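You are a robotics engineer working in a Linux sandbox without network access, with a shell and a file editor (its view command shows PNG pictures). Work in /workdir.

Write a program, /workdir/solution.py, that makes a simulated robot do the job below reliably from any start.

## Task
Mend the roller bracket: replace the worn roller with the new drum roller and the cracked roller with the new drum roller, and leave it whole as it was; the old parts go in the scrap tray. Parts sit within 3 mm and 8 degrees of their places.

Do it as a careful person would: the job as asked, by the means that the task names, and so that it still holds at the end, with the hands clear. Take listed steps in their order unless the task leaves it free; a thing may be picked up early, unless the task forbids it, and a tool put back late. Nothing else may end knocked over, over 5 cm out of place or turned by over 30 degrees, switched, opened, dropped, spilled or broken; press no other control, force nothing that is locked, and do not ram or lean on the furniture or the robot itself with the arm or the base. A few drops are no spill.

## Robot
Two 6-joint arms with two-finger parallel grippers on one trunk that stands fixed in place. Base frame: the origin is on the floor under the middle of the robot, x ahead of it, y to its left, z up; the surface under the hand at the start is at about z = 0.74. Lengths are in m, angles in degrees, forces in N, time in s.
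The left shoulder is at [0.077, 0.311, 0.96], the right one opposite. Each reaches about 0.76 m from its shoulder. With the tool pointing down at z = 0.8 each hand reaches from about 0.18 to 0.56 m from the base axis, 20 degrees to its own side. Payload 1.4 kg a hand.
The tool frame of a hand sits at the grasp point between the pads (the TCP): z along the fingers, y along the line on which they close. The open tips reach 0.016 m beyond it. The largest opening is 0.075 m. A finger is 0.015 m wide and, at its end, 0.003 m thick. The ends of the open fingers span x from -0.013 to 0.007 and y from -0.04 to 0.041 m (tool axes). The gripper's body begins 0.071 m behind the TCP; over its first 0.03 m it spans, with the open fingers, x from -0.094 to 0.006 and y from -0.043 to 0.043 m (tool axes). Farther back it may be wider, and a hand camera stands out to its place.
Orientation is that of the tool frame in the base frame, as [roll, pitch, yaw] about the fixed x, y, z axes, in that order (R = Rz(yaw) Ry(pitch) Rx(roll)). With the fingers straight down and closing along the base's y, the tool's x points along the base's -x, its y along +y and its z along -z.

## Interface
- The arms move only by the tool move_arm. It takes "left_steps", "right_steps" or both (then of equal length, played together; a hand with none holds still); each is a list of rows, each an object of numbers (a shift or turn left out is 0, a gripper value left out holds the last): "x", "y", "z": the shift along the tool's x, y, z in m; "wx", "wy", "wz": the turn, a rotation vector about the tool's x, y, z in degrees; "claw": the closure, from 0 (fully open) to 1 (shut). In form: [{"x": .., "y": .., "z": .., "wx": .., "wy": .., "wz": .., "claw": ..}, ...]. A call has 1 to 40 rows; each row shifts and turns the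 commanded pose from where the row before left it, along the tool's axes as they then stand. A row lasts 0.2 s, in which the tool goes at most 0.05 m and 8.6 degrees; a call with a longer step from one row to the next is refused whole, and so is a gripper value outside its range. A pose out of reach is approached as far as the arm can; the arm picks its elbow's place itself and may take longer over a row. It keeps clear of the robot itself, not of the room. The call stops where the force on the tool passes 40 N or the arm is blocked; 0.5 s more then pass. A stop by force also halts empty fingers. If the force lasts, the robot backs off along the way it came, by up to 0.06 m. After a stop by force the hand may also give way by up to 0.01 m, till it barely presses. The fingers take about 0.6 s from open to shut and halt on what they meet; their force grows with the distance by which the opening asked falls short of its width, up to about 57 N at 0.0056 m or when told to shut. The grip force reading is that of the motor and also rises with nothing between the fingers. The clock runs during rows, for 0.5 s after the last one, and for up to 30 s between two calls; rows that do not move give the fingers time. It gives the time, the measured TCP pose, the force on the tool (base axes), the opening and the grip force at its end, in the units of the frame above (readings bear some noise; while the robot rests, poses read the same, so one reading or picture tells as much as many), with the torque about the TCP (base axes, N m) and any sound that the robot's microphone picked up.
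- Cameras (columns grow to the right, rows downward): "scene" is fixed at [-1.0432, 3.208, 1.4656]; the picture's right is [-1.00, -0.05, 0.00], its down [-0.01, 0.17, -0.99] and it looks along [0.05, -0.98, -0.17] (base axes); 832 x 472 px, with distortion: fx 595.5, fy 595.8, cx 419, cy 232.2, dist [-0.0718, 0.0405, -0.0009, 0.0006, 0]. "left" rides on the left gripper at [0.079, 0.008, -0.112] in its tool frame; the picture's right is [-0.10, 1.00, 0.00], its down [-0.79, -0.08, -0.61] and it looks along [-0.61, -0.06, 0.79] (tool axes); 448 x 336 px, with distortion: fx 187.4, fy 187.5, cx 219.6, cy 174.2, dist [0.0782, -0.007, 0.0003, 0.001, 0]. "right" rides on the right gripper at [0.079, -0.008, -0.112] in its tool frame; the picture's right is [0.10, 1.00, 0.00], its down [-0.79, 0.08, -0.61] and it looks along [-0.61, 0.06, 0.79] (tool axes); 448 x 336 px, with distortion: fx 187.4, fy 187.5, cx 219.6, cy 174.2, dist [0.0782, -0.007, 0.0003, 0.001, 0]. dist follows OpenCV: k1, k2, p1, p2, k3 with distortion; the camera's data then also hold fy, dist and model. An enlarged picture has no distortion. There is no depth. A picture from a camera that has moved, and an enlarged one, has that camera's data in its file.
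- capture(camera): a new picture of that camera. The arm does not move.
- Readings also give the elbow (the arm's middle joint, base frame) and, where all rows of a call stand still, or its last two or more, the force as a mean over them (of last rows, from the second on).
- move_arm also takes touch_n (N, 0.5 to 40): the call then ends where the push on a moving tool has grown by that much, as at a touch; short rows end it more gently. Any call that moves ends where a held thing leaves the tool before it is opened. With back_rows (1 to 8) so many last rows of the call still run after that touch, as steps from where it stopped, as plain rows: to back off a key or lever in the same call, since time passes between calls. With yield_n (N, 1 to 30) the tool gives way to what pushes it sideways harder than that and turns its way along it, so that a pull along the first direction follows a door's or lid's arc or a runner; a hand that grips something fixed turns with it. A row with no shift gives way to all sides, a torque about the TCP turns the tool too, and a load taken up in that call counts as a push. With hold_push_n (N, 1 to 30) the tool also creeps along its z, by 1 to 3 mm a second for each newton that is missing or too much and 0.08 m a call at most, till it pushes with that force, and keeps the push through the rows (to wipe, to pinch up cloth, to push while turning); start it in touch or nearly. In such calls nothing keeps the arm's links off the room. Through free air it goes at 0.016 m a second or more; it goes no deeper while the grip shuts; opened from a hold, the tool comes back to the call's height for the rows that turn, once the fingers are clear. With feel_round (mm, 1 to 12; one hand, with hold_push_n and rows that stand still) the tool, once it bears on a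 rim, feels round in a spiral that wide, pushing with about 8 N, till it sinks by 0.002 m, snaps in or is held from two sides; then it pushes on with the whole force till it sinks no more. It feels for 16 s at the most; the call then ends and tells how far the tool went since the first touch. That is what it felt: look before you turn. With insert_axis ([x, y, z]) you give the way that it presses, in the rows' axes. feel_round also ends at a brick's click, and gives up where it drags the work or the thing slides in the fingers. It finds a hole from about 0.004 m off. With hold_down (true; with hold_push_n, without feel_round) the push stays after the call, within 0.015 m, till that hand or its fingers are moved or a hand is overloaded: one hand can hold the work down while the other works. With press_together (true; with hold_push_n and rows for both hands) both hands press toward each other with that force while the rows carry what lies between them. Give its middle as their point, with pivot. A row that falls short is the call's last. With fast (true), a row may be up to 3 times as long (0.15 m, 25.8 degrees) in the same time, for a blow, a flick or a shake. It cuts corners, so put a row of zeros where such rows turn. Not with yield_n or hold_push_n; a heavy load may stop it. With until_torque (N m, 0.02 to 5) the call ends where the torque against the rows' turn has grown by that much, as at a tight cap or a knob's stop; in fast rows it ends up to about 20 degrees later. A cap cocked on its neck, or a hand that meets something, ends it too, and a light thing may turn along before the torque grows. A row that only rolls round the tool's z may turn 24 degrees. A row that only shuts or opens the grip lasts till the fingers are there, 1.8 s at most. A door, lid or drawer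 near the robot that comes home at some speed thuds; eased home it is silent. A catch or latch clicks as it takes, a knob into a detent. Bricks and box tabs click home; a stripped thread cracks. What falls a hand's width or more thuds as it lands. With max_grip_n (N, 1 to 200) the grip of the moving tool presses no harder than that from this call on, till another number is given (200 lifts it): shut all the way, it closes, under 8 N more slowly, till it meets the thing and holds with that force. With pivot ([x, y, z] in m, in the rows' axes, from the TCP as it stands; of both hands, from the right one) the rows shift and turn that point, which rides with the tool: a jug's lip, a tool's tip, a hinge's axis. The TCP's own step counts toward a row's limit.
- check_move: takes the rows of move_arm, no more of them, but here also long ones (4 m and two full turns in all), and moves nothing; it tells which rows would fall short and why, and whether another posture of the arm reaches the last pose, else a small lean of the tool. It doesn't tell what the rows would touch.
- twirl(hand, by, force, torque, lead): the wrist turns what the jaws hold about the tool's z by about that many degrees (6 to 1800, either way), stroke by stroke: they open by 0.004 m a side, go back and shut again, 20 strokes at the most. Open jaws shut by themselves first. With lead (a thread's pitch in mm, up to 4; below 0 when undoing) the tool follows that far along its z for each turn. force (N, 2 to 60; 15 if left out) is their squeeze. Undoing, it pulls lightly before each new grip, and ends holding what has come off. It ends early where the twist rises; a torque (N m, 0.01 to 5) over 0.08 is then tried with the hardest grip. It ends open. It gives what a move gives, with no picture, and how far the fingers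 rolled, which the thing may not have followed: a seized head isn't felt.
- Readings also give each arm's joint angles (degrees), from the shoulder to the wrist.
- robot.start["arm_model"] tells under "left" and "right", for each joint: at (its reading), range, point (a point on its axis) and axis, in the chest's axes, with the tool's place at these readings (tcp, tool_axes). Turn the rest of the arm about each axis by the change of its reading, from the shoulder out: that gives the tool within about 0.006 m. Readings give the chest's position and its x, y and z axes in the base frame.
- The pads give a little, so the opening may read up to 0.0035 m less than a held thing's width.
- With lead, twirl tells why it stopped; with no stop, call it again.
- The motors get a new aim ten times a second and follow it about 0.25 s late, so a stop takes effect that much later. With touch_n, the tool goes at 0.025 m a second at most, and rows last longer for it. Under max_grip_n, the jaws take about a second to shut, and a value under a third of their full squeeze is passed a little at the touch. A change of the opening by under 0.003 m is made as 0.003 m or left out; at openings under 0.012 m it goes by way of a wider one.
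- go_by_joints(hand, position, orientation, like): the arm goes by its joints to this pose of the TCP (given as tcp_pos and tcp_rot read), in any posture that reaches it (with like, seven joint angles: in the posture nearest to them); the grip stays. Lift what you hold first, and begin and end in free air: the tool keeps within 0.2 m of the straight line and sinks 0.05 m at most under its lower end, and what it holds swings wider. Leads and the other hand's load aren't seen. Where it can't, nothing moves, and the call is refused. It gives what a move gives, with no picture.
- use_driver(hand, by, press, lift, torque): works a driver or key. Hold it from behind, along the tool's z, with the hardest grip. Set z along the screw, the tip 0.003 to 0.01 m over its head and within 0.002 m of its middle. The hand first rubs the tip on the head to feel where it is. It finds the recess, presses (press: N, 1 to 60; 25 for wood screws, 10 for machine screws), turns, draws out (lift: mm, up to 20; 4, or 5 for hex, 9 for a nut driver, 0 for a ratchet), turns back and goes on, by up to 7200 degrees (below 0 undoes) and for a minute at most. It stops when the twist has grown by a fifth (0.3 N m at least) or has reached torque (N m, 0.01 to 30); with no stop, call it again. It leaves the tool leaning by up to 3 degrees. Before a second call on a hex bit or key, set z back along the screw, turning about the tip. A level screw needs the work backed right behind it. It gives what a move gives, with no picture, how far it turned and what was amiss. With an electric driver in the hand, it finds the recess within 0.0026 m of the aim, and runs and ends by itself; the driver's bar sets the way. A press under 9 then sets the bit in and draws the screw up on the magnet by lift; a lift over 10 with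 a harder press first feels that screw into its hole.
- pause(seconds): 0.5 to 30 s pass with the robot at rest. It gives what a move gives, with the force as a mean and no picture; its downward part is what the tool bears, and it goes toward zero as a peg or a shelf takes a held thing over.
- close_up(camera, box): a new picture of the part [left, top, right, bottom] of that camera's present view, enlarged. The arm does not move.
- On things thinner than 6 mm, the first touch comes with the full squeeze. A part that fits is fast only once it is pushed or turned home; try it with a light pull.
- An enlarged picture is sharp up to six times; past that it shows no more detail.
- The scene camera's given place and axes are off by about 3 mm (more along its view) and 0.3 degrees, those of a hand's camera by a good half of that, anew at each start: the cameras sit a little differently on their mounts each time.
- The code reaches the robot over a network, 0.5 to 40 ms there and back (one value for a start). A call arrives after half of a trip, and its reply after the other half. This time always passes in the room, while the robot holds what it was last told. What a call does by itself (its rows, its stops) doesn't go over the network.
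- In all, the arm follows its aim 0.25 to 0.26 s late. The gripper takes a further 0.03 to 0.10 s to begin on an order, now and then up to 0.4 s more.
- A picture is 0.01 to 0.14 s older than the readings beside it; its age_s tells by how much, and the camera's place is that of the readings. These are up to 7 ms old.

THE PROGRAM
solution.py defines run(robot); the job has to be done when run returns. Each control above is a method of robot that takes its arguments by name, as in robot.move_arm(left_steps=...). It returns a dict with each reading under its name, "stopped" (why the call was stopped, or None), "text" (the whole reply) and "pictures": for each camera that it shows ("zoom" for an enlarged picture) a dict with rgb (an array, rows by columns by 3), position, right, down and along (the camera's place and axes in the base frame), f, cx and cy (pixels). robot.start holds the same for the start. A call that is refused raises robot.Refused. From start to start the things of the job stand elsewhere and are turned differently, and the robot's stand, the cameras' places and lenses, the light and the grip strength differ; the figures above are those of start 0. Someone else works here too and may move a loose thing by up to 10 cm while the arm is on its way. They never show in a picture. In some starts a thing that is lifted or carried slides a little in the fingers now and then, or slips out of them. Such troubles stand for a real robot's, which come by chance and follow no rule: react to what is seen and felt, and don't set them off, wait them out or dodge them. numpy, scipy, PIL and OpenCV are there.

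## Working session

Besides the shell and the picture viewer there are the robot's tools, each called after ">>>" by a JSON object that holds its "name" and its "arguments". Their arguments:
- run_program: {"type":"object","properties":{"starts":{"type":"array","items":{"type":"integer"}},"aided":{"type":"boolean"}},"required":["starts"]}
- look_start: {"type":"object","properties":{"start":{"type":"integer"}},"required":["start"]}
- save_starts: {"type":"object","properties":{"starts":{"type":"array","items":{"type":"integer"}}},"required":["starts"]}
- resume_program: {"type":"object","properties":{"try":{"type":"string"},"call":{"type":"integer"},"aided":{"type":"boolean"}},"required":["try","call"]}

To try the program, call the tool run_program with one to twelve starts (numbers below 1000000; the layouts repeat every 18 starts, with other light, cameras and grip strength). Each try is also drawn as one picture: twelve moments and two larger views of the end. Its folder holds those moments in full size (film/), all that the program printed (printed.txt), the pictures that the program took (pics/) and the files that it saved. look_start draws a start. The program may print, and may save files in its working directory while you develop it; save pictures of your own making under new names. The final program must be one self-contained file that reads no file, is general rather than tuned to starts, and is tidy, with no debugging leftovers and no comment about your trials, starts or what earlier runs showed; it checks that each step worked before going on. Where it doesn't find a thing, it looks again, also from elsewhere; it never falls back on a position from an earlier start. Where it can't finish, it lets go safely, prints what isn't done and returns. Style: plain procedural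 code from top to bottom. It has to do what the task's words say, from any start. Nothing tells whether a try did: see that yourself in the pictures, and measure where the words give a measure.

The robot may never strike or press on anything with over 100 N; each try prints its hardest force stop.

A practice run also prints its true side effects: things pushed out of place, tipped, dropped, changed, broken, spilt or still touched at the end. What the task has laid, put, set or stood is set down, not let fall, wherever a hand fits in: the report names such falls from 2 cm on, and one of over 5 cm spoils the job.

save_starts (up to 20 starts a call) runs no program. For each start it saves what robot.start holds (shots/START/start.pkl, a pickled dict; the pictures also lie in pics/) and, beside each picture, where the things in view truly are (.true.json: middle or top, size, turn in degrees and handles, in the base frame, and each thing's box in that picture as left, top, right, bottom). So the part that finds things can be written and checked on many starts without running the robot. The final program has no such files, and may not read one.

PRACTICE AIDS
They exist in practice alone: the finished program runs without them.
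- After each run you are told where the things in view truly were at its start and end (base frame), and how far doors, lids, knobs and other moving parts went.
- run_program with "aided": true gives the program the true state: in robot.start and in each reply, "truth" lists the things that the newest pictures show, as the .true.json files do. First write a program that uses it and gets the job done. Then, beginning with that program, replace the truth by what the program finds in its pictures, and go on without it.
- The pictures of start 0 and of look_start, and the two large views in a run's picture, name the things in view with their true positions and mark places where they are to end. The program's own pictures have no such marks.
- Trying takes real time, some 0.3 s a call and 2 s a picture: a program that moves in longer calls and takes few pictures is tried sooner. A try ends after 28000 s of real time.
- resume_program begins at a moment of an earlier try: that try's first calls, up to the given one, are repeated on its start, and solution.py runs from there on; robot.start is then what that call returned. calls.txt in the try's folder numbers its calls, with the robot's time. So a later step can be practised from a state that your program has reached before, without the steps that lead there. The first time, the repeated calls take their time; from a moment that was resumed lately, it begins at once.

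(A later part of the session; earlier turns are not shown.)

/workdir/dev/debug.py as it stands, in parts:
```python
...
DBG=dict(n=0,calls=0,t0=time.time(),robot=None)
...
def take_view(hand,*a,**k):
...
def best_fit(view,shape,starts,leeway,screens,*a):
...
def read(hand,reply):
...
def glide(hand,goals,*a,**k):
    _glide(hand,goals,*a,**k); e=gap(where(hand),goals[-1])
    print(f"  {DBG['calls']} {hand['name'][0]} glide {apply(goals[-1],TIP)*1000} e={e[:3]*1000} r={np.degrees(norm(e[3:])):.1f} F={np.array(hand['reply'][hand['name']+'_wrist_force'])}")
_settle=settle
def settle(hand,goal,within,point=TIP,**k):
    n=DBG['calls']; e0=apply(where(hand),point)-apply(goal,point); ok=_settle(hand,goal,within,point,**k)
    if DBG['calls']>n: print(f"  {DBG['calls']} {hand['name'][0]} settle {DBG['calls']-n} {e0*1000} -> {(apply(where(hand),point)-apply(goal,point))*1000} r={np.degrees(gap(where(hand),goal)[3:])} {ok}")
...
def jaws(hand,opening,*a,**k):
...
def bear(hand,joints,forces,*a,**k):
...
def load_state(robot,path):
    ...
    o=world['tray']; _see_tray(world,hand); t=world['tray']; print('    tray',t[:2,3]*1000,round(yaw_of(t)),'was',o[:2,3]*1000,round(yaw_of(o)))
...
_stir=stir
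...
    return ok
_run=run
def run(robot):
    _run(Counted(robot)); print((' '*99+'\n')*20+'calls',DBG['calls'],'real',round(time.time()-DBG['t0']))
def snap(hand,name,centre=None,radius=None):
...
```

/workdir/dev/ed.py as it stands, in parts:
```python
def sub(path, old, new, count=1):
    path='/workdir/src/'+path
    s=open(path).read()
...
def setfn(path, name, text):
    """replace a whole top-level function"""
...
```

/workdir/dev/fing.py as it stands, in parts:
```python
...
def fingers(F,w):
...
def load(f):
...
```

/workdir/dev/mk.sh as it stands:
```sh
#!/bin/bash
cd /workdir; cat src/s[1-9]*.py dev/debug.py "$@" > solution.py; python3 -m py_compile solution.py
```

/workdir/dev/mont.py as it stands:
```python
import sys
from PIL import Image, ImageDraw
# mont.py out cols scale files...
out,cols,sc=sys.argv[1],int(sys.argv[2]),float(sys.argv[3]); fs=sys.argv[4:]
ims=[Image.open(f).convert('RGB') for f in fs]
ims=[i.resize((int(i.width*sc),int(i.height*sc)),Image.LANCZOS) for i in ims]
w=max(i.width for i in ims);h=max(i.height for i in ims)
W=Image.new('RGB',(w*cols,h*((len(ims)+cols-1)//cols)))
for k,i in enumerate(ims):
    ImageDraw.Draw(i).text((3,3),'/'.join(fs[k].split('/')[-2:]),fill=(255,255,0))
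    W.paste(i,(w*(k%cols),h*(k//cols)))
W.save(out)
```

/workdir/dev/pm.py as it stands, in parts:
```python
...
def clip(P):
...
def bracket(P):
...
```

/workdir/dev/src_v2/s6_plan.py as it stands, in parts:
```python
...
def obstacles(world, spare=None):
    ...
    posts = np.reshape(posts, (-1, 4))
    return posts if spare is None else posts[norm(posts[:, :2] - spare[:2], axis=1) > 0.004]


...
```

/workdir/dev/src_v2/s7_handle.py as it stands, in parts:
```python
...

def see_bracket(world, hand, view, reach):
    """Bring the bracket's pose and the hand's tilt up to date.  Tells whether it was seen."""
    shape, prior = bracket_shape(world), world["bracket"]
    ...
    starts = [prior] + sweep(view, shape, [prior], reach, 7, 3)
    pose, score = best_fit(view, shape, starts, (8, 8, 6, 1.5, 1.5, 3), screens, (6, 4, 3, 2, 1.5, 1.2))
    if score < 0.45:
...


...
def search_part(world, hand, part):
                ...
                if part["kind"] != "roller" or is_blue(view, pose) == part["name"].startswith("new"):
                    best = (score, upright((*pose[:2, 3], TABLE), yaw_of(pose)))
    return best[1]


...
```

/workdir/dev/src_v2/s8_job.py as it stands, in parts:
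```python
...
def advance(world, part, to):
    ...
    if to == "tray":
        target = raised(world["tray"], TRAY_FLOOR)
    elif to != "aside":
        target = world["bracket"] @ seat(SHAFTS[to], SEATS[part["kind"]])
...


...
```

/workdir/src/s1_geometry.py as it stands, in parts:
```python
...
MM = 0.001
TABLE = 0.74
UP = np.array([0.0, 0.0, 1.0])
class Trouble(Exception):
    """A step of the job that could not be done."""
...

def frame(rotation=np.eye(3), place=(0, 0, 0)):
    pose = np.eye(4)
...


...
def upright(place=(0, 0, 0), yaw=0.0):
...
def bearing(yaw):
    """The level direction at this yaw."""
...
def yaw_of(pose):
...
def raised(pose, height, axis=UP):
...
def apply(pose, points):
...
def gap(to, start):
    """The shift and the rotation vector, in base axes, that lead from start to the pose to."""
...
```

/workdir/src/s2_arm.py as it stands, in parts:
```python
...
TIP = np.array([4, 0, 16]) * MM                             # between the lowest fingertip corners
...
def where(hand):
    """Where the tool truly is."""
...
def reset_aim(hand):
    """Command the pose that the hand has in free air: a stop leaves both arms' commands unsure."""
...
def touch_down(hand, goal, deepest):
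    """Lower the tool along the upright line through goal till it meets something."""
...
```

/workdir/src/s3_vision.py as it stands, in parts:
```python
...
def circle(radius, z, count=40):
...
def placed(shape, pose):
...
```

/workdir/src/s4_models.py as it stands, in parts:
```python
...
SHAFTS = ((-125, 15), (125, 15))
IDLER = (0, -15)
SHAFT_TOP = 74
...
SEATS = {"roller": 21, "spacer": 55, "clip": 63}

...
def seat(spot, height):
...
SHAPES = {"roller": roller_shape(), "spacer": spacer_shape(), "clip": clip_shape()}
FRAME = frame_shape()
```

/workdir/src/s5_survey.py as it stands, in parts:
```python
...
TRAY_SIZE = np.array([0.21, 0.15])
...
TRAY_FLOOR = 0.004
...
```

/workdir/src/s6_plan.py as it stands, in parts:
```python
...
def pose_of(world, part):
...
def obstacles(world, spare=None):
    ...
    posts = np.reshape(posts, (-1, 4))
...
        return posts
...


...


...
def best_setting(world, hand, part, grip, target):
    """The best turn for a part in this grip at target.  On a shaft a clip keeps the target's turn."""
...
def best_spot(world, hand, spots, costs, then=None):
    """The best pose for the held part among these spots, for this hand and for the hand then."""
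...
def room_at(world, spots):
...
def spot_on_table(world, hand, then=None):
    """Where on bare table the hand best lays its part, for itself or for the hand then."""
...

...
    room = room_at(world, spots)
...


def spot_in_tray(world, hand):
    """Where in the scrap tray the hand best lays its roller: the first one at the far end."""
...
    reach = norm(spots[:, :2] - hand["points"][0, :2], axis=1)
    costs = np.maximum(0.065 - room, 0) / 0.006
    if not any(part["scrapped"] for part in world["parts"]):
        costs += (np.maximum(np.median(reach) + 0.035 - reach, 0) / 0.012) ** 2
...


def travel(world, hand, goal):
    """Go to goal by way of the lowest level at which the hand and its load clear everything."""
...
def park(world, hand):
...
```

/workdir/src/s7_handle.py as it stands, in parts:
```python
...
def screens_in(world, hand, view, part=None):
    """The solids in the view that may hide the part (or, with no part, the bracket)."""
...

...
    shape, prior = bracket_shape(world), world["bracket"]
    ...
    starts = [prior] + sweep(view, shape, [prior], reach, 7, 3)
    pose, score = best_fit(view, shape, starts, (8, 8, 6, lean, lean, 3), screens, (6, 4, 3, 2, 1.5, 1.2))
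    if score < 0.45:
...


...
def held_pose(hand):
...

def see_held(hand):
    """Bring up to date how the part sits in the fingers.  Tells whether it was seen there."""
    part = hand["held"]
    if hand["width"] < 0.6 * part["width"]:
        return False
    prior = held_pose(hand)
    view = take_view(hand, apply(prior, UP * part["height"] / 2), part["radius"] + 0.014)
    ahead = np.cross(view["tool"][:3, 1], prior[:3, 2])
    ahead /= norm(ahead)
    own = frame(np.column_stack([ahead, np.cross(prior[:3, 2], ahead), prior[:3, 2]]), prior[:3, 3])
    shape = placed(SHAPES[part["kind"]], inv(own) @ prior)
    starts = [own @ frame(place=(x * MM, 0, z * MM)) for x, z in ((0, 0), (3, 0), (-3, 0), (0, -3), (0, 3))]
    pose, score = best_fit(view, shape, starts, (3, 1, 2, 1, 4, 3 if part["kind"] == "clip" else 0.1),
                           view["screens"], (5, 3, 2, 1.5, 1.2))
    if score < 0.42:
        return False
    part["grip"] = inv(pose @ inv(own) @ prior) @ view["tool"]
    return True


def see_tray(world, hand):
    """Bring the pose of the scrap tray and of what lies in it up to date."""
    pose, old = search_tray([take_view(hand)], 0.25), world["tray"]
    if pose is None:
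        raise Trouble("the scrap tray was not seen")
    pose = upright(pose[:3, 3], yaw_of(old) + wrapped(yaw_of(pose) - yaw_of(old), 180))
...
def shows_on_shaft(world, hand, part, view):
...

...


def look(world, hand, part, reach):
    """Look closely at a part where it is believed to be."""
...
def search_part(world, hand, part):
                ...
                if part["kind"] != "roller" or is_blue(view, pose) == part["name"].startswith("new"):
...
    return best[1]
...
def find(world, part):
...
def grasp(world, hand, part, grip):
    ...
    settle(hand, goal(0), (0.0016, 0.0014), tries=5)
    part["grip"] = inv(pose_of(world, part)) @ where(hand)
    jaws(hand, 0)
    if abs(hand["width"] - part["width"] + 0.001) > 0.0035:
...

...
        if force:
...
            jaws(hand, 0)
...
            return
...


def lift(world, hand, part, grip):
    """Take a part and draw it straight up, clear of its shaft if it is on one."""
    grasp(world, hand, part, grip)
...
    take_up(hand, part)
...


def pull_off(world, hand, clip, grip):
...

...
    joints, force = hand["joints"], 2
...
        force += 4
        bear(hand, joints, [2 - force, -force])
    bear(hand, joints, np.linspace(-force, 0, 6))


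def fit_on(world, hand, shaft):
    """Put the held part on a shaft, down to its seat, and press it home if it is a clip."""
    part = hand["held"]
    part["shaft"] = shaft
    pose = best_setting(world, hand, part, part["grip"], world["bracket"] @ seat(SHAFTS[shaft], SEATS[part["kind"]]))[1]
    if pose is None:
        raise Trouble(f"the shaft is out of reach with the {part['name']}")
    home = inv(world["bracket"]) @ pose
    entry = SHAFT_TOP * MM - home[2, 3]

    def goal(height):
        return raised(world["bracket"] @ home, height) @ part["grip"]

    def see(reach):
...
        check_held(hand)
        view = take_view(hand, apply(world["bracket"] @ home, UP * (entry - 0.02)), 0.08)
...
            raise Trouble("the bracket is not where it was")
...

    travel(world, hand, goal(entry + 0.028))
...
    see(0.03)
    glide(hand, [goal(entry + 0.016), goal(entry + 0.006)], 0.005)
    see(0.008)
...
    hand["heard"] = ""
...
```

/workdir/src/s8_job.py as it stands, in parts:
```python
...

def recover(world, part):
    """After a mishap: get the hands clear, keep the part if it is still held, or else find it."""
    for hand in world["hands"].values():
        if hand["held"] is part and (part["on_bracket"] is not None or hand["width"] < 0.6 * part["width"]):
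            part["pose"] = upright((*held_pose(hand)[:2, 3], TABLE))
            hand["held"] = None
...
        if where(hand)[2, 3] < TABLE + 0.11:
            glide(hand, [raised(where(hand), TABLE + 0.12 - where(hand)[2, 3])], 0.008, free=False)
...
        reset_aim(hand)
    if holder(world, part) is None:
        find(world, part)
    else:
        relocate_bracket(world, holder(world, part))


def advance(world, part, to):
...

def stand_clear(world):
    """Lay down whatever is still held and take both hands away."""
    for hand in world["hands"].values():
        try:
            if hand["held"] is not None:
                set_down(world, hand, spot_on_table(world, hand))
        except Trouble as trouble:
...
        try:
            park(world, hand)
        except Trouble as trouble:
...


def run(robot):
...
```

```bash
cd /workdir/dev; python3 - <<'EOF'
from ed import *
# ---- planning
sub(P,'''    return posts if spare is None else posts[norm(posts[:, :2] - spare[:2], axis=1) > 0.004]
''','''    if spare is None:
        return posts
    return posts[(norm(posts[:, :2] - spare[:2], axis=1) > 0.004) & (posts[:, 3] > min(spare[2], TABLE + PLATE) + MM)]


def floor_at(world, spot):
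    """The height of what a loose thing at this spot lies on."""
    x, y, _ = apply(inv(world["bracket"]), (*spot[:2], TABLE)) / MM
    if abs(x) < 170 and -62 + 0.23 * max(0, abs(x) - 60) < y < 60:
        return TABLE + PLATE
    in_tray = np.all(np.abs(apply(inv(world["tray"]), (*spot[:2], TABLE))[:2]) < TRAY_SIZE / 2)
    return TABLE + TRAY_FLOOR * in_tray
''')
sub(M,'''SHAFT_TOP = 74
''','''SHAFT_TOP = 74
PLATE = 0.005
''')
setfn(P,'spot_in_tray','''
def tray_spots(world):
    """The spots in the scrap tray where a roller fits, and the room round each."""
    spots = apply(world["tray"], [(x * MM, y * MM, TRAY_FLOOR) for x in range(-60, 61, 10) for y in (-24, -12, 0, 12, 24)])
    room = room_at(world, spots)
    if room.max() <= 0.038:
        raise Trouble("the scrap tray is full")
    return spots[room > 0.038], room[room > 0.038]


def spot_in_tray(world, hand):
    """Where in the scrap tray the hand best lays its roller: the first one at the far end."""
    spots, room = tray_spots(world)
    reach = norm(spots[:, :2] - hand["points"][0, :2], axis=1)
    costs = np.maximum(0.065 - room, 0) / 0.006
    if not any(part["scrapped"] for part in world["parts"]):
        costs += (np.maximum(np.median(reach) + 0.035 - reach, 0) / 0.012) ** 2
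    return best_spot(world, hand, spots, costs)
''')
sub(J,'''        target = raised(world["tray"], TRAY_FLOOR)
''','''        spots, room = tray_spots(world)
        target = upright(spots[np.argmin(norm(spots[:, :2], axis=1) - 2 * np.minimum(room, 0.06))])
''')

# ---- looking
sub(H,'''def see_bracket(world, hand, view, reach):
    """Bring the bracket's pose and the hand's tilt up to date.  Tells whether it was seen."""''','''def see_bracket(world, hand, view, reach, lean=1.5):
    """Bring the bracket's pose and the hand's tilt, which is in doubt by lean degrees, up to date.
    Tells whether the bracket was seen."""''')
sub(H,'(8, 8, 6, 1.5, 1.5, 3), screens','(8, 8, 6, lean, lean, 3), screens')
sub(H,'''                    best = (score, upright((*pose[:2, 3], TABLE), yaw_of(pose)))''','''                    best = (score, upright((*pose[:2, 3], floor_at(world, pose[:3, 3])), yaw_of(pose)))''')
sub(H,'''def look(world, hand, part, reach):''','''def shows_washer(world, hand, shaft):
    """Whether the red thrust washer lies on its seat under the roller that the hand has raised."""
    foot = seat(SHAFTS[shaft], 0)
    view = take_view(hand, apply(world["bracket"] @ foot, UP * 0.02), 0.07)
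    see_bracket(world, hand, view, 0.006, 0.5)
    washer, plate = (tone_on(view, FRAME, world["bracket"], apply(foot, ring[:, :3]), screens_in(world, hand, view))
                     for ring in (circle(10, SEATS["roller"]), circle(26, PLATE / MM)))
    return washer[1] - plate[1] > 0.5


def look(world, hand, part, reach):''')

# ---- handling
setfn(H,'lift','''
def leave_washer(world, hand, shaft):
    """Raise a roller on its shaft.  If the washer clings to it, rub that off against the shaft."""
    start = where(hand)
    for force, top, turn in ((0, 0, 0), (5, 0.018, 0), (5, 0.048, 45), (7, 0.048, 135), (8, 0.048, 270)):
        if force:
            glide(hand, [raised(start, 0.002)], 0.005, free=False)
            heights = np.arange(0.004, top, 0.002)
            glide(hand, [raised(start, height) for height in heights], 0.001, free=False,
                  pushes=[force * bearing(turn + 45 * index) + UP for index in range(len(heights))])
            jaws(hand, 0)
        glide(hand, [raised(start, 0.036)], 0.005, free=False)
        if shows_washer(world, hand, shaft):
            return
    glide(hand, [start], 0.005, free=False)
    raise Trouble("the washer would not stay on its seat")


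def lift(world, hand, part, grip):
    """Take a part and draw it straight up, clear of its shaft if it is on one."""
    grasp(world, hand, part, grip)
    clear = raised(where(hand), over_shaft(part) + 0.018)
    on_washer = part["kind"] == "roller" and part["on_bracket"] is not None
    take_up(hand, part)
    if on_washer:
        leave_washer(world, hand, part["shaft"])
    glide(hand, [clear], 0.005, free=False)
''')
setfn(H,'fit_on','''
def press_home(hand):
    """Press the held clip down, harder and harder, till it is heard to snap."""
    joints, force = hand["joints"], 2
    while "snap" not in hand["heard"] and force < 34:
        force += 4
        bear(hand, joints, [2 - force, -force])
    bear(hand, joints, np.linspace(-force, 0, 6))


def fit_on(world, hand, shaft):
    """Put the held part on a shaft, down to its seat, and press it home if it is a clip."""
    part = hand["held"]
    part["shaft"] = shaft
    pose = best_setting(world, hand, part, part["grip"], world["bracket"] @ seat(SHAFTS[shaft], SEATS[part["kind"]]))[1]
    if pose is None:
        raise Trouble(f"the shaft is out of reach with the {part['name']}")
    home = inv(world["bracket"]) @ pose
    entry = SHAFT_TOP * MM - home[2, 3]

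    def goal(height):
        return raised(world["bracket"] @ home, height) @ part["grip"]

    def see(reach):
        """Look at the part and the shaft.  Gives the part's offset from its seat, and how much
        of that is beyond doubt: a picture tells little along the line of sight."""
        check_held(hand)
        view = take_view(hand, apply(world["bracket"] @ home, UP * (entry - 0.02)), 0.08)
        if not see_bracket(world, hand, view, reach, 0.6):
            raise Trouble("the bracket is not where it was")
        offset = gap(held_pose(hand), world["bracket"] @ home)[:3]
        sight = gap(held_pose(hand), view["frame"])[:3]
        return offset, norm(offset - 0.65 * sight * (offset @ sight) / (sight @ sight))

    travel(world, hand, goal(entry + 0.028))
    see_bracket(world, hand, take_view(hand), 0.03)
    see(0.03)
    glide(hand, [goal(entry + 0.016), goal(entry + 0.006)], 0.005)
    see(0.008)
    settle(hand, goal(entry + 0.005), (0.0009, 0.003), inv(part["grip"])[:3, 3], 6)
    hand["heard"] = ""
    height = entry
    for radius, force in ((0, 0), (2, 4), (3.5, 7), (2, 10), (5, 5), (2, 14), (2, 14)):
        if force:
            stir(hand, goal(height - 0.002), radius * MM, force)
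            height = where(hand)[2, 3] - goal(0)[2, 3]
        touch_down(hand, goal(height - 0.006), height + 0.004)
        jaws(hand, 0)
        offset, miss = see(0.008)
        height = offset[2]
        if miss < 0.0027 or norm(offset[:2]) > 0.008:
            break
    if miss >= 0.0027 and "snap" not in hand["heard"]:
        raise Trouble(f"the {part['name']} did not go down the shaft")
    if part["kind"] == "clip":
        press_home(hand)
    part["on_bracket"] = home
    let_go(hand, part, entry + 0.02)
    if not shows_on_shaft(world, hand, part, look(world, hand, part, 0.008)):
        raise Trouble(f"the {part['name']} does not show on its seat")
    if part["kind"] == "clip" and "snap" not in hand["heard"]:
        raise Trouble("the clip did not snap home")
''')
setfn(J,'recover','''
def recover(world, part):
    """After a mishap: get the hands clear, keep the part if it is still held, or else find it."""
    for hand in world["hands"].values():
        if hand["held"] is part and (part["on_bracket"] is not None or hand["width"] < 0.6 * part["width"]):
            part["pose"] = upright((*held_pose(hand)[:2, 3], TABLE))
            hand["held"] = None
        jaws(hand, max(part["opening"], hand["width"]) if hand["held"] is None else 0)
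        if where(hand)[2, 3] < TABLE + 0.11:
            glide(hand, [raised(where(hand), TABLE + 0.12 - where(hand)[2, 3])], 0.008, free=False)
        if where(hand)[2, 3] < TABLE + 0.1:
            raise Trouble(f"the {hand['name']} hand is caught")
        reset_aim(hand)
    if holder(world, part) is None:
        find(world, part)
    else:
        relocate_bracket(world, holder(world, part))
''')
setfn(J,'stand_clear','''
def stand_clear(world):
    """Lay down whatever is still held and take both hands away."""
    for hand in world["hands"].values():
        try:
            if hand["held"] is not None:
                set_down(world, hand, spot_on_table(world, hand))
        except Trouble as trouble:
            print(f"Trouble in laying a part down: {trouble}.")
        try:
            park(world, hand)
        except Trouble as trouble:
            print(f"The {hand['name']} hand is not clear: {trouble}.")
''')
EOF
cd /workdir; python3 - <<'EOF'
s=open('dev/debug.py').read()
s=s.replace('''_run=run
''','''_shows_washer=shows_washer
def shows_washer(world,hand,shaft):
    ok=_shows_washer(world,hand,shaft); print('  washer',ok,DBG.get('tones')); return ok
_tone_on=tone_on
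def tone_on(*a,**k):
    t=_tone_on(*a,**k); DBG['tones']=(DBG.get('tones',[])+[np.round(t,2).tolist()])[-2:]; return t
_stir=stir
def stir(hand,middle,radius,force):
    print('  STIR',radius*1000,force); _stir(hand,middle,radius,force)
_see_bracket=see_bracket
def see_bracket(world,hand,view,*a):
    ok=_see_bracket(world,hand,view,*a); f=sys._getframe(1)
    if ok and f.f_code.co_name=='see':
        home=world['bracket']@f.f_locals['home']; o=gap(held_pose(hand),home); s=gap(held_pose(hand),view['frame'])[:3]
        print('    offset',o[:3]*1000,'miss %.1f'%(1000*norm(o[:3]-0.65*s*(o[:3]@s)/(s@s))),'tilt',np.degrees(o[3:]))
    return ok
_run=run
''')
open('dev/debug.py','w').write(s)
EOF
cat > dev/xr.py <<'EOF'
def resume(robot,path):
    world,tag=load_state(robot,path); P=world['parts']; part=P[tag[1]]; to=tag[2] if len(tag)>2 else None
    return world,P,part,to
EOF
cat dev/xr.py > dev/x9.py; cat >> dev/x9.py <<'EOF'
def run(robot):
    world,P,part,to=resume(robot,'/workdir/runs/017_start39/state082.pkl')
    for h in world['hands'].values(): reset_aim(h) if 0 else None
    try:
        for p,t in ((P[2],'tray'),(P[6],0),(P[1],0),(P[0],0)): bring(world,p,t)
        for h in world['hands'].values():
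            park(world,h); p=h['pose']; reset_aim(h); print('reset',gap(h['pose'],p)[:3]*1000); glide(h,[raised(where(h),-0.05)]); glide(h,[raised(where(h),0.05)])
    finally: print((' '*99+'\n')*20)
EOF
dev/mk.sh dev/x9.py
```

```text
(no output)
```

>>> {"name": "resume_program", "arguments": {"try": "017_start39", "call": 82, "aided": true}}

```text
start 39: the program crashed; ended at 202 s after 51 calls; force stops 0; side effects: dr wheel l is still touched; picture: runs/023_start39/film.png
truly, at the start (base frame, m): roller bracket middle [0.403, 0.027, 0.777], turned -59.0 degrees; drum roller middle [0.499, 0.298, 0.761], turned -90.0 degrees; brass spacer middle [0.352, 0.142, 0.798], turned -59.0 degrees; idler pulley middle [0.39, 0.019, 0.778], turned -59.0 degrees; brass spacer middle [0.39, 0.019, 0.798], turned -59.0 degrees; drum roller middle [0.593, 0.299, 0.761], turned -90.0 degrees; brass spacer middle [0.48, -0.073, 0.798], turned -59.0 degrees; roller clip middle [0.355, 0.144, 0.807], turned -59.0 degrees; roller clip middle [0.393, 0.021, 0.807], turned -59.0 degrees; roller clip middle [0.483, -0.071, 0.807], turned -59.0 degrees; worn roller middle [0.352, 0.142, 0.778], turned -59.0 degrees; cracked roller middle [0.48, -0.073, 0.778], turned -59.0 degrees; scrap top [0.545, -0.25, 0.744], turned -90.0 degrees; scrap tray middle [0.545, -0.25, 0.755], turned -90.0 degrees; spares tray middle [0.546, 0.298, 0.746], turned -90.0 degrees; guest tray middle [0.455, 0.02, 0.59], turned -90.0 degrees
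truly, at the end (base frame, m): roller bracket middle [0.403, 0.027, 0.777], turned -59.0 degrees; thrust washer middle [0.352, 0.141, 0.759], turned -60.0 degrees; drum roller middle [0.35, 0.142, 0.837], turned -91.0 degrees; brass spacer middle [0.328, 0.243, 0.743], turned -47.0 degrees; idler pulley middle [0.39, 0.019, 0.778], turned -59.0 degrees; brass spacer middle [0.39, 0.019, 0.798], turned -59.0 degrees; drum roller middle [0.593, 0.299, 0.761], turned -90.0 degrees; brass spacer middle [0.48, -0.073, 0.798], turned -59.0 degrees; roller clip middle [0.436, 0.203, 0.744], turned -69.0 degrees; roller clip middle [0.393, 0.021, 0.807], turned -59.0 degrees; roller clip middle [0.483, -0.071, 0.807], turned -59.0 degrees; worn roller middle [0.566, -0.251, 0.761], turned -89.0 degrees; cracked roller middle [0.48, -0.073, 0.778], turned -59.0 degrees; scrap top [0.545, -0.25, 0.744], turned -90.0 degrees; spares tray middle [0.546, 0.298, 0.746], turned -90.0 degrees; toiletry tray middle [0.455, 0.235, 0.583], turned -90.0 degrees
                                                                                              
                                                                                                   
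                                                                                                   
                                                                                                   
                                                                                                   
                                                                                                   
                                                                                                   
                                                                                                   
                                                                                                   
                                                                                                   
                                                                                                   
                                                                                                   
                                                                                                   
                                                                                                   
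                                                                                                   

Traceback (most recent call last):
  File "solution.py", line 1709, in run
    for p,t in ((P[2],'tray'),(P[6],0),(P[1],0),(P[0],0)): bring(world,p,t)
                                                           ~~~~~^^^^^^^^^^^
  File "solution.py", line 1551, in bring
    if advance(world, part, to):
       ~~~~~~~^^^^^^^^^^^^^^^^^
  File "solution.py", line 1671, in g
    return f(world,part,*a)
  File "solution.py", line 1539, in advance
    fit_on(world, hand, to)
    ~~~~~~^^^^^^^^^^^^^^^^^
  File "solution.py", line 1467, in fit_on
    settle(hand, goal(entry + 0.005), (0.0009, 0.003), inv(part["grip"])[:3, 3], 6)
    ~~~~~~^^^^^^^^^^^^^^^^^^^^^^^^^^^^^^^^^^^^^^^^^^^^^^^^^^^^^^^^^^^^^^^^^^^^^^^^^
TypeError: settle() takes from 3 to 4 positional arguments but 5 were given
```

```bash
cd /workdir/runs/023_start39; grep -vE '^ *$' printed.txt | grep -E '^#|washer|STIR|offset|Trying|reset|!!|onshaft|Error|line|bear|route' | cut -c1-150; grep -vE '^ *$' printed.txt | tail -8 | cut -c1-150
```

```text
# advance worn roller tray call 82 real 271 cpu 1
  route right  lean 20
  washer False [[4.409999847412109, 0.1599999964237213, -0.019999999552965164], [4.630000114440918, 0.11999999731779099, -0.019999999552965164]]
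  washer True [[4.110000133514404, 1.0800000429153442, 0.27000001072883606], [4.670000076293945, 0.12999999523162842, -0.019999999552965164]]
# advance new roller 0 call 113 real 379 cpu 3
  route left  lean 20
    offset [-4.8 -2.7 80.5] miss 62.4 tilt [ 0.5 -0.9  0.4]
    offset [-1.2 -0.3 59. ] miss 46.3 tilt [0.1 0.1 0.3]
  File "<frozen runpy>", line 203, in _run_module_as_main
  File "<frozen runpy>", line 88, in _run_code
  File "solution.py", line 1709, in run
  File "solution.py", line 1551, in bring
  File "solution.py", line 1671, in g
  File "solution.py", line 1539, in advance
  File "solution.py", line 1467, in fit_on
TypeError: settle() takes from 3 to 4 positional arguments but 5 were given
    return f(world,part,*a)
  File "solution.py", line 1539, in advance
    fit_on(world, hand, to)
    ~~~~~~^^^^^^^^^^^^^^^^^
  File "solution.py", line 1467, in fit_on
    settle(hand, goal(entry + 0.005), (0.0009, 0.003), inv(part["grip"])[:3, 3], 6)
    ~~~~~~^^^^^^^^^^^^^^^^^^^^^^^^^^^^^^^^^^^^^^^^^^^^^^^^^^^^^^^^^^^^^^^^^^^^^^^^^
TypeError: settle() takes from 3 to 4 positional arguments but 5 were given
```

```bash
cd /workdir; python3 - <<'EOF'
s=open('dev/debug.py').read()
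s=s.replace("def settle(hand,goal,within,point=TIP,**k):","def settle(hand,goal,within,point=TIP,*a,**k):").replace("ok=_settle(hand,goal,within,point,**k)","ok=_settle(hand,goal,within,point,*a,**k)")
s=s.replace("np.round(t,2).tolist()","np.round(t.astype(float),2).tolist()")
open('dev/debug.py','w').write(s)
EOF
dev/mk.sh dev/x9.py
```

```text
(no output)
```

>>> {"name": "resume_program", "arguments": {"try": "017_start39", "call": 82, "aided": true}}

```text
start 39: the program ran to its end; ended at 411 s after 211 calls; force stops 0; side effects: none; picture: runs/024_start39/film.png
truly, at the start (base frame, m): roller bracket middle [0.403, 0.027, 0.777], turned -59.0 degrees; drum roller middle [0.499, 0.298, 0.761], turned -90.0 degrees; brass spacer middle [0.352, 0.142, 0.798], turned -59.0 degrees; idler pulley middle [0.39, 0.019, 0.778], turned -59.0 degrees; brass spacer middle [0.39, 0.019, 0.798], turned -59.0 degrees; drum roller middle [0.593, 0.299, 0.761], turned -90.0 degrees; brass spacer middle [0.48, -0.073, 0.798], turned -59.0 degrees; roller clip middle [0.355, 0.144, 0.807], turned -59.0 degrees; roller clip middle [0.393, 0.021, 0.807], turned -59.0 degrees; roller clip middle [0.483, -0.071, 0.807], turned -59.0 degrees; worn roller middle [0.352, 0.142, 0.778], turned -59.0 degrees; cracked roller middle [0.48, -0.073, 0.778], turned -59.0 degrees; scrap top [0.545, -0.25, 0.744], turned -90.0 degrees; scrap tray middle [0.545, -0.25, 0.755], turned -90.0 degrees; spares tray middle [0.546, 0.298, 0.746], turned -90.0 degrees; guest tray middle [0.455, 0.02, 0.59], turned -90.0 degrees
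truly, at the end (base frame, m): roller bracket middle [0.403, 0.027, 0.777], turned -59.0 degrees; drum roller middle [0.351, 0.141, 0.778], turned -92.0 degrees; brass spacer middle [0.351, 0.141, 0.798], turned -57.0 degrees; idler pulley middle [0.39, 0.019, 0.778], turned -59.0 degrees; brass spacer middle [0.39, 0.019, 0.798], turned -59.0 degrees; drum roller middle [0.593, 0.299, 0.761], turned -90.0 degrees; brass spacer middle [0.48, -0.073, 0.798], turned -59.0 degrees; roller clip middle [0.354, 0.143, 0.807], turned -63.0 degrees; roller clip middle [0.393, 0.02, 0.807], turned -59.0 degrees; roller clip middle [0.483, -0.071, 0.807], turned -59.0 degrees; worn roller middle [0.57, -0.249, 0.761], turned -88.0 degrees; cracked roller middle [0.48, -0.073, 0.778], turned -59.0 degrees; scrap top [0.545, -0.25, 0.744], turned -90.0 degrees; teal towel middle [0.543, -0.513, 0.76], its own corners [[0.464, -0.53, 0.743], [0.568, -0.437, 0.744], [0.679, -0.537, 0.743], [0.48, -0.612, 0.745]], 31% lying open; spares tray middle [0.546, 0.298, 0.746], turned -90.0 degrees; scrap tray middle [0.545, -0.25, 0.755], turned -90.0 degrees
.1 -0.1]
    v286 onshaft 0.76 d=[-1.1  0.4  1.1] r=[-0.3  0.  -4.4]
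  287 l glide [280. 470. 970.] e=[-0.5  3.4  1.1] r=0.4 F=[-3.3 -3.9 -2.2]
reset [ 0.2 -0.7  0.2]
  289 l glide [279.8 472.8 921.3] e=[-0.6  0.   1. ] r=0.4 F=[ 0.5 -0.2  3.3]
  290 l glide [279.1 472.7 972.3] e=[ 1.1 -0.1 -0.7] r=0.2 F=[-2.4 -2.2 -3.1]
reset [0. 0. 0.]
  292 r glide [ 280.2 -468.9  920.7] e=[ 1.7 -1.2  2.5] r=0.2 F=[ 0.  -0.7  2.3]
  293 r glide [ 282.  -470.2  973.2] e=[0.4 0.6 0.8] r=0.1 F=[-0.3 -0.6 -4.1]
```

```bash
cd /workdir/runs/024_start39; grep -vE '^ *$' printed.txt | grep -E '^#|washer|STIR|offset|Trying|reset|!!|onshaft|Error|bear|route' | cut -c1-150; grep -vE '^ *$' printed.txt | tail -7 | cut -c1-150
```

```text
# advance worn roller tray call 82 real 0 cpu 0
  route right  lean 20
  washer False [[4.41, 0.18, -0.03], [4.63, 0.12, -0.02]]
  washer True [[4.15, 1.08, 0.27], [4.67, 0.13, -0.02]]
# advance new roller 0 call 113 real 111 cpu 3
  route left  lean 20
    offset [-6.6 -1.7 79.7] miss 60.1 tilt [ 0.2 -0.8 -0.1]
    offset [-2.8 -0.5 57.5] miss 43.6 tilt [ 0.4  0.5 -0.1]
    offset [ 0.8  0.1 -0.3] miss 0.4 tilt [-0.2 -0.2 -0.1]
    v150 onshaft 0.70 d=[ 0.6  0.  -0.5] r=[ 0.2 -0.5 -0. ]
# advance spacer 0 call 150 real 190 cpu 6
  route left  lean 20
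    offset [ 1.3 -0.7 46.2] miss 37.0 tilt [-0.5  0.3 -0. ]
    offset [ 0.7 -0.  26.8] miss 21.3 tilt [ 0.3 -0.1 -0.1]
    offset [-1.1  0.4  0.9] miss 0.5 tilt [ 2.1  3.  -0.1]
    v184 onshaft 0.60 d=[-0.1 -0.2  0.5] r=[-0.  -0.5  0. ]
# advance clip 0 call 184 real 261 cpu 9
  route left  lean 20
    offset [-2.9  0.1 38.9] miss 29.4 tilt [ 0.5  1.  -0.5]
    offset [-0.4 -0.6 19.2] miss 15.3 tilt [1.  0.1 0.7]
    offset [ 0.  -2.2 13.3] miss 11.1 tilt [1.2 0.4 0.2]
  STIR 2.0 4
    offset [ 0.  -2.1 13.5] miss 11.4 tilt [-0.1  0.2 -0.2]
  STIR 3.5 7
    offset [ 0.  -2.  13.5] miss 11.4 tilt [-0.1  0.1 -0.1]
  STIR 2.0 10
    offset [ 0.5 -2.1 13.2] miss 11.4 tilt [-0.4 -0.1 -0.5]
  STIR 5.0 5
    offset [ 0.2 -1.9 13.4] miss 11.5 tilt [-0.4 -0.  -0.3]
  STIR 2.0 14
    offset [ 0.5 -2.  13.2] miss 11.5 tilt [-0.3 -0.4 -0.3]
  STIR 2.0 14
    offset [ 0.  -1.9 13.6] miss 11.6 tilt [-0.3 -0.1 -0.2]
Trying again: the clip did not go down the shaft.
# recover clip call 250 real 667 cpu 14
# advance clip 0 call 256 real 679 cpu 17
    offset [ 0.6 -0.3 37.5] miss 31.0 tilt [-0.6  0.2 -1. ]
    offset [ 4.7  0.6 19.1] miss 18.2 tilt [ 0.4 -0.4  0.4]
    offset [-1.3  0.4 12.7] miss 9.7 tilt [0.6 0.6 0.6]
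  STIR 2.0 4
    offset [-3.3  1.2  4.3] miss 2.4 tilt [ 0.1  1.  -0.4]
  278 l bear -6 d=[-0.4  0.4 -0.5] L=[ 0.1 -0.5  5.2] R=[-0.1 -0.1 -0.1] w=25.6
  279 l bear -10 d=[-0.9  0.2 -1. ] L=[ 1.6 -0.6  7.5] R=[-0.2 -0.3  0. ] w=25.6
  280 l bear -14 d=[-1.4  0.5 -1.5] L=[ 0.2 -0.6  9.6] R=[-0.1 -0.3  0.1] w=25.6
  281 l bear -18 d=[-2.4  1.2 -2.7] L=[ 1.2 -1.1 12.7] R=[ 0.   0.1 -0.3] w=25.6
    !! 282 left ['heard: snap'] snap
  282 l bear -22 d=[-3.6  1.5 -4. ] L=[ 0.7 -0.3 17.6] R=[ 0.3 -0.1 -0.1] w=25.6
  283 l bear 0 d=[-0.4 -0.3 -1.6] L=[-2.1  0.5 -0.6] R=[-0.3  0.2 -0.1] w=25.6
    v286 onshaft 0.76 d=[-1.1  0.4  1.1] r=[-0.3  0.  -4.4]
reset [ 0.2 -0.7  0.2]
reset [0. 0. 0.]
  287 l glide [280. 470. 970.] e=[-0.5  3.4  1.1] r=0.4 F=[-3.3 -3.9 -2.2]
reset [ 0.2 -0.7  0.2]
  289 l glide [279.8 472.8 921.3] e=[-0.6  0.   1. ] r=0.4 F=[ 0.5 -0.2  3.3]
  290 l glide [279.1 472.7 972.3] e=[ 1.1 -0.1 -0.7] r=0.2 F=[-2.4 -2.2 -3.1]
reset [0. 0. 0.]
  292 r glide [ 280.2 -468.9  920.7] e=[ 1.7 -1.2  2.5] r=0.2 F=[ 0.  -0.7  2.3]
  293 r glide [ 282.  -470.2  973.2] e=[0.4 0.6 0.8] r=0.1 F=[-0.3 -0.6 -4.1]
```

```bash
cd /workdir/runs/024_start39; awk '/^# advance clip 0 call 184/{c++} c>=1 && n++<42' printed.txt | tail -n +14 | cut -c1-130; python3 - <<'EOF'
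import pickle,glob
for f in sorted(glob.glob('v2*.pkl')):
    n=int(f[1:4])
    if 195<n<282 and 'held' in f:
        d=pickle.load(open(f,'rb'))
        print(f,[(t['centre'],t['tilt']) for t in d['truth'] if t['name'].startswith(('roller clip')) and t['centre'][1]>0.1],[t['centre'] for t in d['truth'] if t['name'].startswith(('brass')) and t['centre'][1]>0.1])
EOF
ls v20[0-9]*jpg v21[0-9]*jpg v27*jpg
```

```text
    v196 held 0.66/106 d=[-0.1 -0.3  1. ] r=[ 0.5 -0.8  0.9]
  197 l glide [350.7 135.  843.2] e=[-1.8  0.3  0.2] r=1.2 F=[1.5 0.5 2.6]
    v198 bracket 0.59/1079 d=[ 0.  -0.2  0.1] r=[ 0.   0.4 -0.1]
    v199 held 0.64/105 d=[-0.1  0.1  0.5] r=[0.8 0.7 0.5]
    v200 bracket 0.68/658 d=[0.3 0.3 0.4] r=[ 0.1 -0.2  0. ]
    offset [-2.9  0.1 38.9] miss 29.4 tilt [ 0.5  1.  -0.5]
  201 l glide [351.7 135.  820.8] e=[ 1.4 -0.5  0.5] r=0.3 F=[0.7 0.6 3.1]
    v202 held 0.66/106 d=[-1.9  0.6  1.3] r=[0.9 0.3 0.9]
    v203 bracket 0.68/639 d=[ 0.1  0.6 -0.2] r=[-0. -0.  0.]
    offset [-0.4 -0.6 19.2] miss 15.3 tilt [1.  0.1 0.7]
  209 l settle 6 [-0.4 -0.6  3.2] -> [-1.2 -1.3  0. ] r=[0.4 0.5 0.4] False
  210 l glide [353.6 135.1 807.5] e=[ 1.1 -2.1  7.6] r=0.4 F=[-0.1 -1.  13.2]
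  211 l glide [353.6 135.1 809.1] e=[ 1.4 -1.7  6. ] r=0.3 F=[-1.6 -1.7 12.2]
  212 l jaws 0 -> 25.6 moved=[-0.4 -0.9  0.8] z=76.4
    v213 held 0.65/106 d=[-1.1 -0.1  0.5] r=[1.  0.4 0.6]
    v214 bracket 0.66/675 d=[-0.3 -0.7  0.8] r=[-0.2  0.1 -0.1]
    offset [ 0.  -2.2 13.3] miss 11.1 tilt [1.2 0.4 0.2]
  STIR 2.0 4
  215 l glide [354.6 134.8 813.4] e=[-0.5 -2.8  2.3] r=0.5 F=[ 4.6 -1.5  4. ]
  216 l glide [354.6 134.8 809.6] e=[ 0.8 -1.1  5.2] r=0.2 F=[-2.6 -0.9  8.3]
  217 l glide [354.6 134.8 808.8] e=[ 0.8 -1.3  6. ] r=0.3 F=[-3.1  0.  11.4]
  218 l jaws 0 -> 25.6 moved=[-0.5 -0.6  1. ] z=76.7
    v219 held 0.65/107 d=[ 0.   0.4 -0. ] r=[ 0.4  0.2 -0. ]
    v220 bracket 0.65/720 d=[0.2 0.4 0.2] r=[-0.   0.  -0.1]
    offset [ 0.  -2.1 13.5] miss 11.4 tilt [-0.1  0.2 -0.2]
  STIR 3.5 7
  221 l glide [354.9 134.9 813.6] e=[-0.8 -2.6  1.8] r=0.5 F=[ 3.6 -1.2  6.4]
  222 l glide [354.9 134.9 809.4] e=[ 0.5 -1.2  5.5] r=0.3 F=[-2.9  0.2 10.5]
  223 l glide [354.9 134.9 808.9] e=[ 0.5 -1.3  5.9] r=0.3 F=[-3.1 -0.3 12.9]
v202_held.pkl [([0.356, 0.142, 0.825], 2)] [[0.351, 0.141, 0.798]]
v213_held.pkl [([0.357, 0.14, 0.818], 2)] [[0.351, 0.141, 0.798]]
v219_held.pkl [([0.357, 0.14, 0.818], 4)] [[0.351, 0.141, 0.798]]
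v225_held.pkl [([0.357, 0.14, 0.818], 4)] [[0.351, 0.141, 0.798]]
v231_held.pkl [([0.357, 0.14, 0.818], 4)] [[0.351, 0.141, 0.798]]
v237_held.pkl [([0.357, 0.14, 0.818], 4)] [[0.351, 0.141, 0.798]]
v243_held.pkl [([0.357, 0.14, 0.818], 4)] [[0.351, 0.141, 0.798]]
v249_held.pkl [([0.357, 0.14, 0.819], 4)] [[0.351, 0.141, 0.798]]
v259_held.pkl [([0.356, 0.142, 0.843], 4)] [[0.351, 0.141, 0.798]]
v262_held.pkl [([0.36, 0.143, 0.825], 3)] [[0.351, 0.141, 0.798]]
v270_held.pkl [([0.356, 0.142, 0.817], 3)] [[0.351, 0.141, 0.798]]
v276_held.pkl [([0.354, 0.143, 0.809], 4)] [[0.351, 0.141, 0.798]]
v200_bracket.jpg
v202_held.jpg
v203_bracket.jpg
v213_held.jpg
v214_bracket.jpg
v219_held.jpg
v270_held.jpg
v271_bracket.jpg
v276_held.jpg
v277_bracket.jpg
```

```bash
cd /workdir/runs/024_start39; awk '/^# advance clip 0 call 184/{c++} c>=1 && n++<13' printed.txt | cut -c1-130; python3 ../../dev/mont.py /tmp/m1.png 3 0.66 v196_held.jpg v202_held.jpg v219_held.jpg v203_bracket.jpg v220_bracket.jpg v276_held.jpg
```

```text
# advance clip 0 call 184 real 261 cpu 9
  route left  lean 20
  185 l jaws 46 -> 47.0 moved=[-0.6  0.3 -0.5]
  186 l glide [435.7 196.2 784. ] e=[-2.1  3.2 -1.4] r=0.7 F=[-0.2 -0.6  2.8]
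    v187 loose 0.76/143 d=[ 0.1  0.9 -0.9] r=[-0.  -0.2  0.1]
  188 l glide [435.8 197.1 757. ] e=[-0.8  1.  -1.2] r=0.3 F=[0.6 1.1 3.3]
    v189 loose 0.70/143 d=[-0.4 -1.2 -0.6] r=[-0.  -0.6 -0.1]
  190 l settle 1 [-0.4  2.2 -0.5] -> [-0.3  0.5  0.3] r=[-0.3  0.1 -0.5] True
  191 l glide [435.4 195.9 741.5] e=[-1.5  0.3 -0.2] r=0.5 F=[-0.2  0.8  4.5]
    v192 loose 0.66/142 d=[-0.  -0.  -0.1] r=[-0.  -0.7  0.1]
  193 l settle 1 [-1.7  0.4 -0.6] -> [-1.3  0.2  0.2] r=[-0.   0.5 -0.1] True
  194 l jaws 0 -> 25.7 moved=[0.  0.8 0. ]
  195 l glide [434.1 196.9 760.2] e=[ 3.5 -0.6  1.3] r=0.8 F=[-0.6 -0.5 -3.4]
```

View /tmp/m1.png

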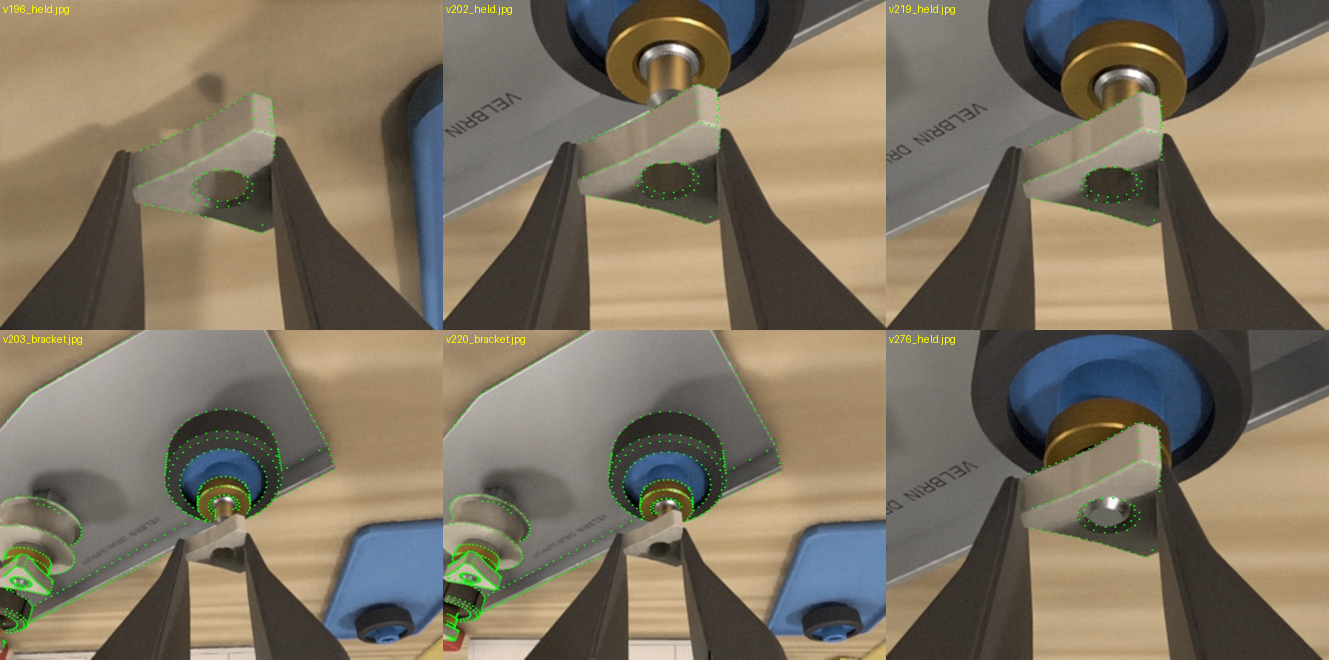

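```bash
cd /workdir/dev; python3 - <<'EOF'
from ed import *
s=open('/workdir/src/'+A).read(); i=s.index('def stir(')
open('/workdir/src/'+A,'w').write(s[:i])
setfn(H,'see_held','''
def see_held(hand):
    """Bring up to date how the part sits in the fingers.  Tells whether it was seen there.
    The picture is not trusted for how far from the camera a small part is."""
    part = hand["held"]
    if hand["width"] < 0.6 * part["width"]:
        return False
    prior = frame(where(hand)[:3, :3] @ part["first grip"][:3, :3].T, held_pose(hand)[:3, 3])
    view = take_view(hand, apply(prior, UP * part["height"] / 2), part["radius"] + 0.014)
    ahead = unit(np.cross(view["tool"][:3, 1], prior[:3, 2]))
    own = frame(np.column_stack([ahead, np.cross(prior[:3, 2], ahead), prior[:3, 2]]), prior[:3, 3])
    shape = placed(SHAPES[part["kind"]], inv(own) @ prior)
    starts = [own @ frame(place=(x * MM, 0, z * MM))
              for x, z in ((0, 0), (3, 0), (-3, 0), (0, -3), (0, 3), (-4, -5), (0, -8))]
    pose, score = best_fit(view, shape, starts, (3, 1, 2, 1, 4, 3 if part["kind"] == "clip" else 0.1),
                           view["screens"], (5, 3, 2, 1.5, 1.2))
    if score < 0.42:
        return False
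    pose = pose @ inv(own) @ prior
    if part["kind"] != "roller":
        sight = unit(apply(pose, UP * part["height"] / 2) - view["frame"][:3, 3])
        pose = raised(pose, gap(prior, pose)[:3] @ sight, sight)
    part["grip"] = inv(pose) @ view["tool"]
    return True
''')
sub(G,'''def frame(rotation''','''def unit(vector):
    return vector / (norm(vector) + 1e-12)


def frame(rotation''')
sub(H,'''    part["grip"] = inv(pose_of(world, part)) @ where(hand)
''','''    part["grip"] = part["first grip"] = inv(pose_of(world, part)) @ where(hand)
''')
setfn(H,'fit_on','''
def over_seat(world, hand, home, height):
    """The tool's pose with the held part at this height over its home on the bracket."""
    return raised(world["bracket"] @ home, height) @ hand["held"]["grip"]


def see_shaft(world, hand, home, reach):
    """Look at the held part and its shaft.  Gives the part's offset from home and the line of sight."""
    check_held(hand)
    view = take_view(hand, apply(world["bracket"], (*home[:2, 3], 0.054)), 0.08)
    if not see_bracket(world, hand, view, reach, 0.6):
        raise Trouble("the bracket is not where it was")
    middle = apply(held_pose(hand), UP * hand["held"]["height"] / 2)
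    return gap(held_pose(hand), world["bracket"] @ home)[:3], unit(middle - view["frame"][:3, 3])


def work_down(world, hand, home):
    """Lower the held part from over its shaft to its home.  Where it comes to rest, its place on
    the line of sight is known: on the shaft's tip it is pushed towards the axis, and further down
    it is worked round and round."""
    part = hand["held"]
    entry = height = SHAFT_TOP * MM - home[2, 3]
    for force in (4, 5, 7, 10, 13, 13, 0):
        touch_down(hand, over_seat(world, hand, home, height - 0.006), height + 0.004)
        jaws(hand, 0)
        offset, sight = see_shaft(world, hand, home, 0.008)
        truly = offset - sight * (offset[:2] @ sight[:2]) / (sight[:2] @ sight[:2])
        beside = norm(truly - offset) > 0.014 or norm(truly[:2]) > 0.008
        if "snap" in hand["heard"] or (norm(truly) < 0.0032 and not beside):
            return
        if beside or not force:
            raise Trouble(f"the {part['name']} did not go down the shaft")
        pushes = [4 * bearing(yaw) - force * UP for yaw in range(0, 720, 45)]
        if truly[2] > entry - 0.005:
            truly = offset + sight * (entry - offset[2]) / sight[2]
            pushes = [-share * force * unit(truly * [1, 1, 0]) - 3 * UP for share in np.linspace(0, 0.8, 8)]
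        part["grip"] = inv(frame(place=truly - offset) @ held_pose(hand)) @ where(hand)
        glide(hand, [over_seat(world, hand, home, truly[2] - 0.002)] * len(pushes), free=False, pushes=pushes)
        height = gap(where(hand), over_seat(world, hand, home, 0))[2]


def fit_on(world, hand, shaft):
    """Put the held part on a shaft, down to its seat, and press it home if it is a clip."""
    part = hand["held"]
    part["shaft"] = shaft
    pose = best_setting(world, hand, part, part["grip"], world["bracket"] @ seat(SHAFTS[shaft], SEATS[part["kind"]]))[1]
    if pose is None:
        raise Trouble(f"the shaft is out of reach with the {part['name']}")
    home = inv(world["bracket"]) @ pose
    entry = SHAFT_TOP * MM - home[2, 3]

    travel(world, hand, over_seat(world, hand, home, entry + 0.028))
    see_bracket(world, hand, take_view(hand), 0.03)
    see_shaft(world, hand, home, 0.03)
    glide(hand, [over_seat(world, hand, home, entry + height) for height in (0.016, 0.006)], 0.005)
    see_shaft(world, hand, home, 0.008)
    settle(hand, over_seat(world, hand, home, entry + 0.005), (0.0008, 0.003), inv(part["grip"])[:3, 3])
    hand["heard"] = ""
    work_down(world, hand, home)
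    if part["kind"] == "clip":
        press_home(hand)
    part["on_bracket"] = home
    let_go(hand, part, entry + 0.02)
    if not shows_on_shaft(world, hand, part, look(world, hand, part, 0.008)):
        raise Trouble(f"the {part['name']} does not show on its seat")
    if part["kind"] == "clip" and "snap" not in hand["heard"]:
        raise Trouble("the clip did not snap home")
''')
s=open('debug.py').read()
i=s.index('_stir=stir'); j=s.index('_run=run')
s=s[:i]+'''_see_shaft=see_shaft
def see_shaft(world,hand,home,reach):
    o,s=_see_shaft(world,hand,home,reach); t=o-s*(o[:2]@s[:2])/(s[:2]@s[:2]); tip=o+s*(SHAFT_TOP*MM-home[2,3]-o[2])/s[2]
    true=[(x['centre'],x['tilt']) for x in DBG.get('truth',[]) if x['name'].endswith(hand['held']['kind']) and norm(x['centre'][:2]-held_pose(hand)[:2,3])<0.04]
    print('    offset',o*1000,'axis',t*1000,'tip',tip*1000,'true',true,'W' if sys._getframe(1).f_code.co_name=='work_down' else '')
    return o,s
'''+s[j:]
s=s.replace('''glide {apply(goals[-1],TIP)*1000}''','''{'PUSH' if k.get('pushes') else 'glide'} {apply(goals[-1],TIP)*1000}''')
open('debug.py','w').write(s)
EOF
cat > /workdir/dev/sum.sh <<'EOF'
#!/bin/bash
# one line per try: troubles and rounds
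for d in "$@"; do echo "== $d $(grep -E '^calls' $d/printed.txt) rounds: $(awk '/^# advance/{if(n)printf "%d ",n; n=0} / W$/{n++} END{if(n)printf "%d",n}' $d/printed.txt) washer: $(grep '  washer' $d/printed.txt | awk '{printf "%s ",substr($2,1,1)}') relay: $(grep -c 'relay' $d/printed.txt)"; grep -E -A1 'Trying|Not done|Trouble|not clear|Error' $d/printed.txt | grep -v '^--' | cut -c1-150 | head -${N:-8}; done
EOF
chmod +x /workdir/dev/sum.sh; cd /workdir; dev/mk.sh
```

```text
(no output)
```

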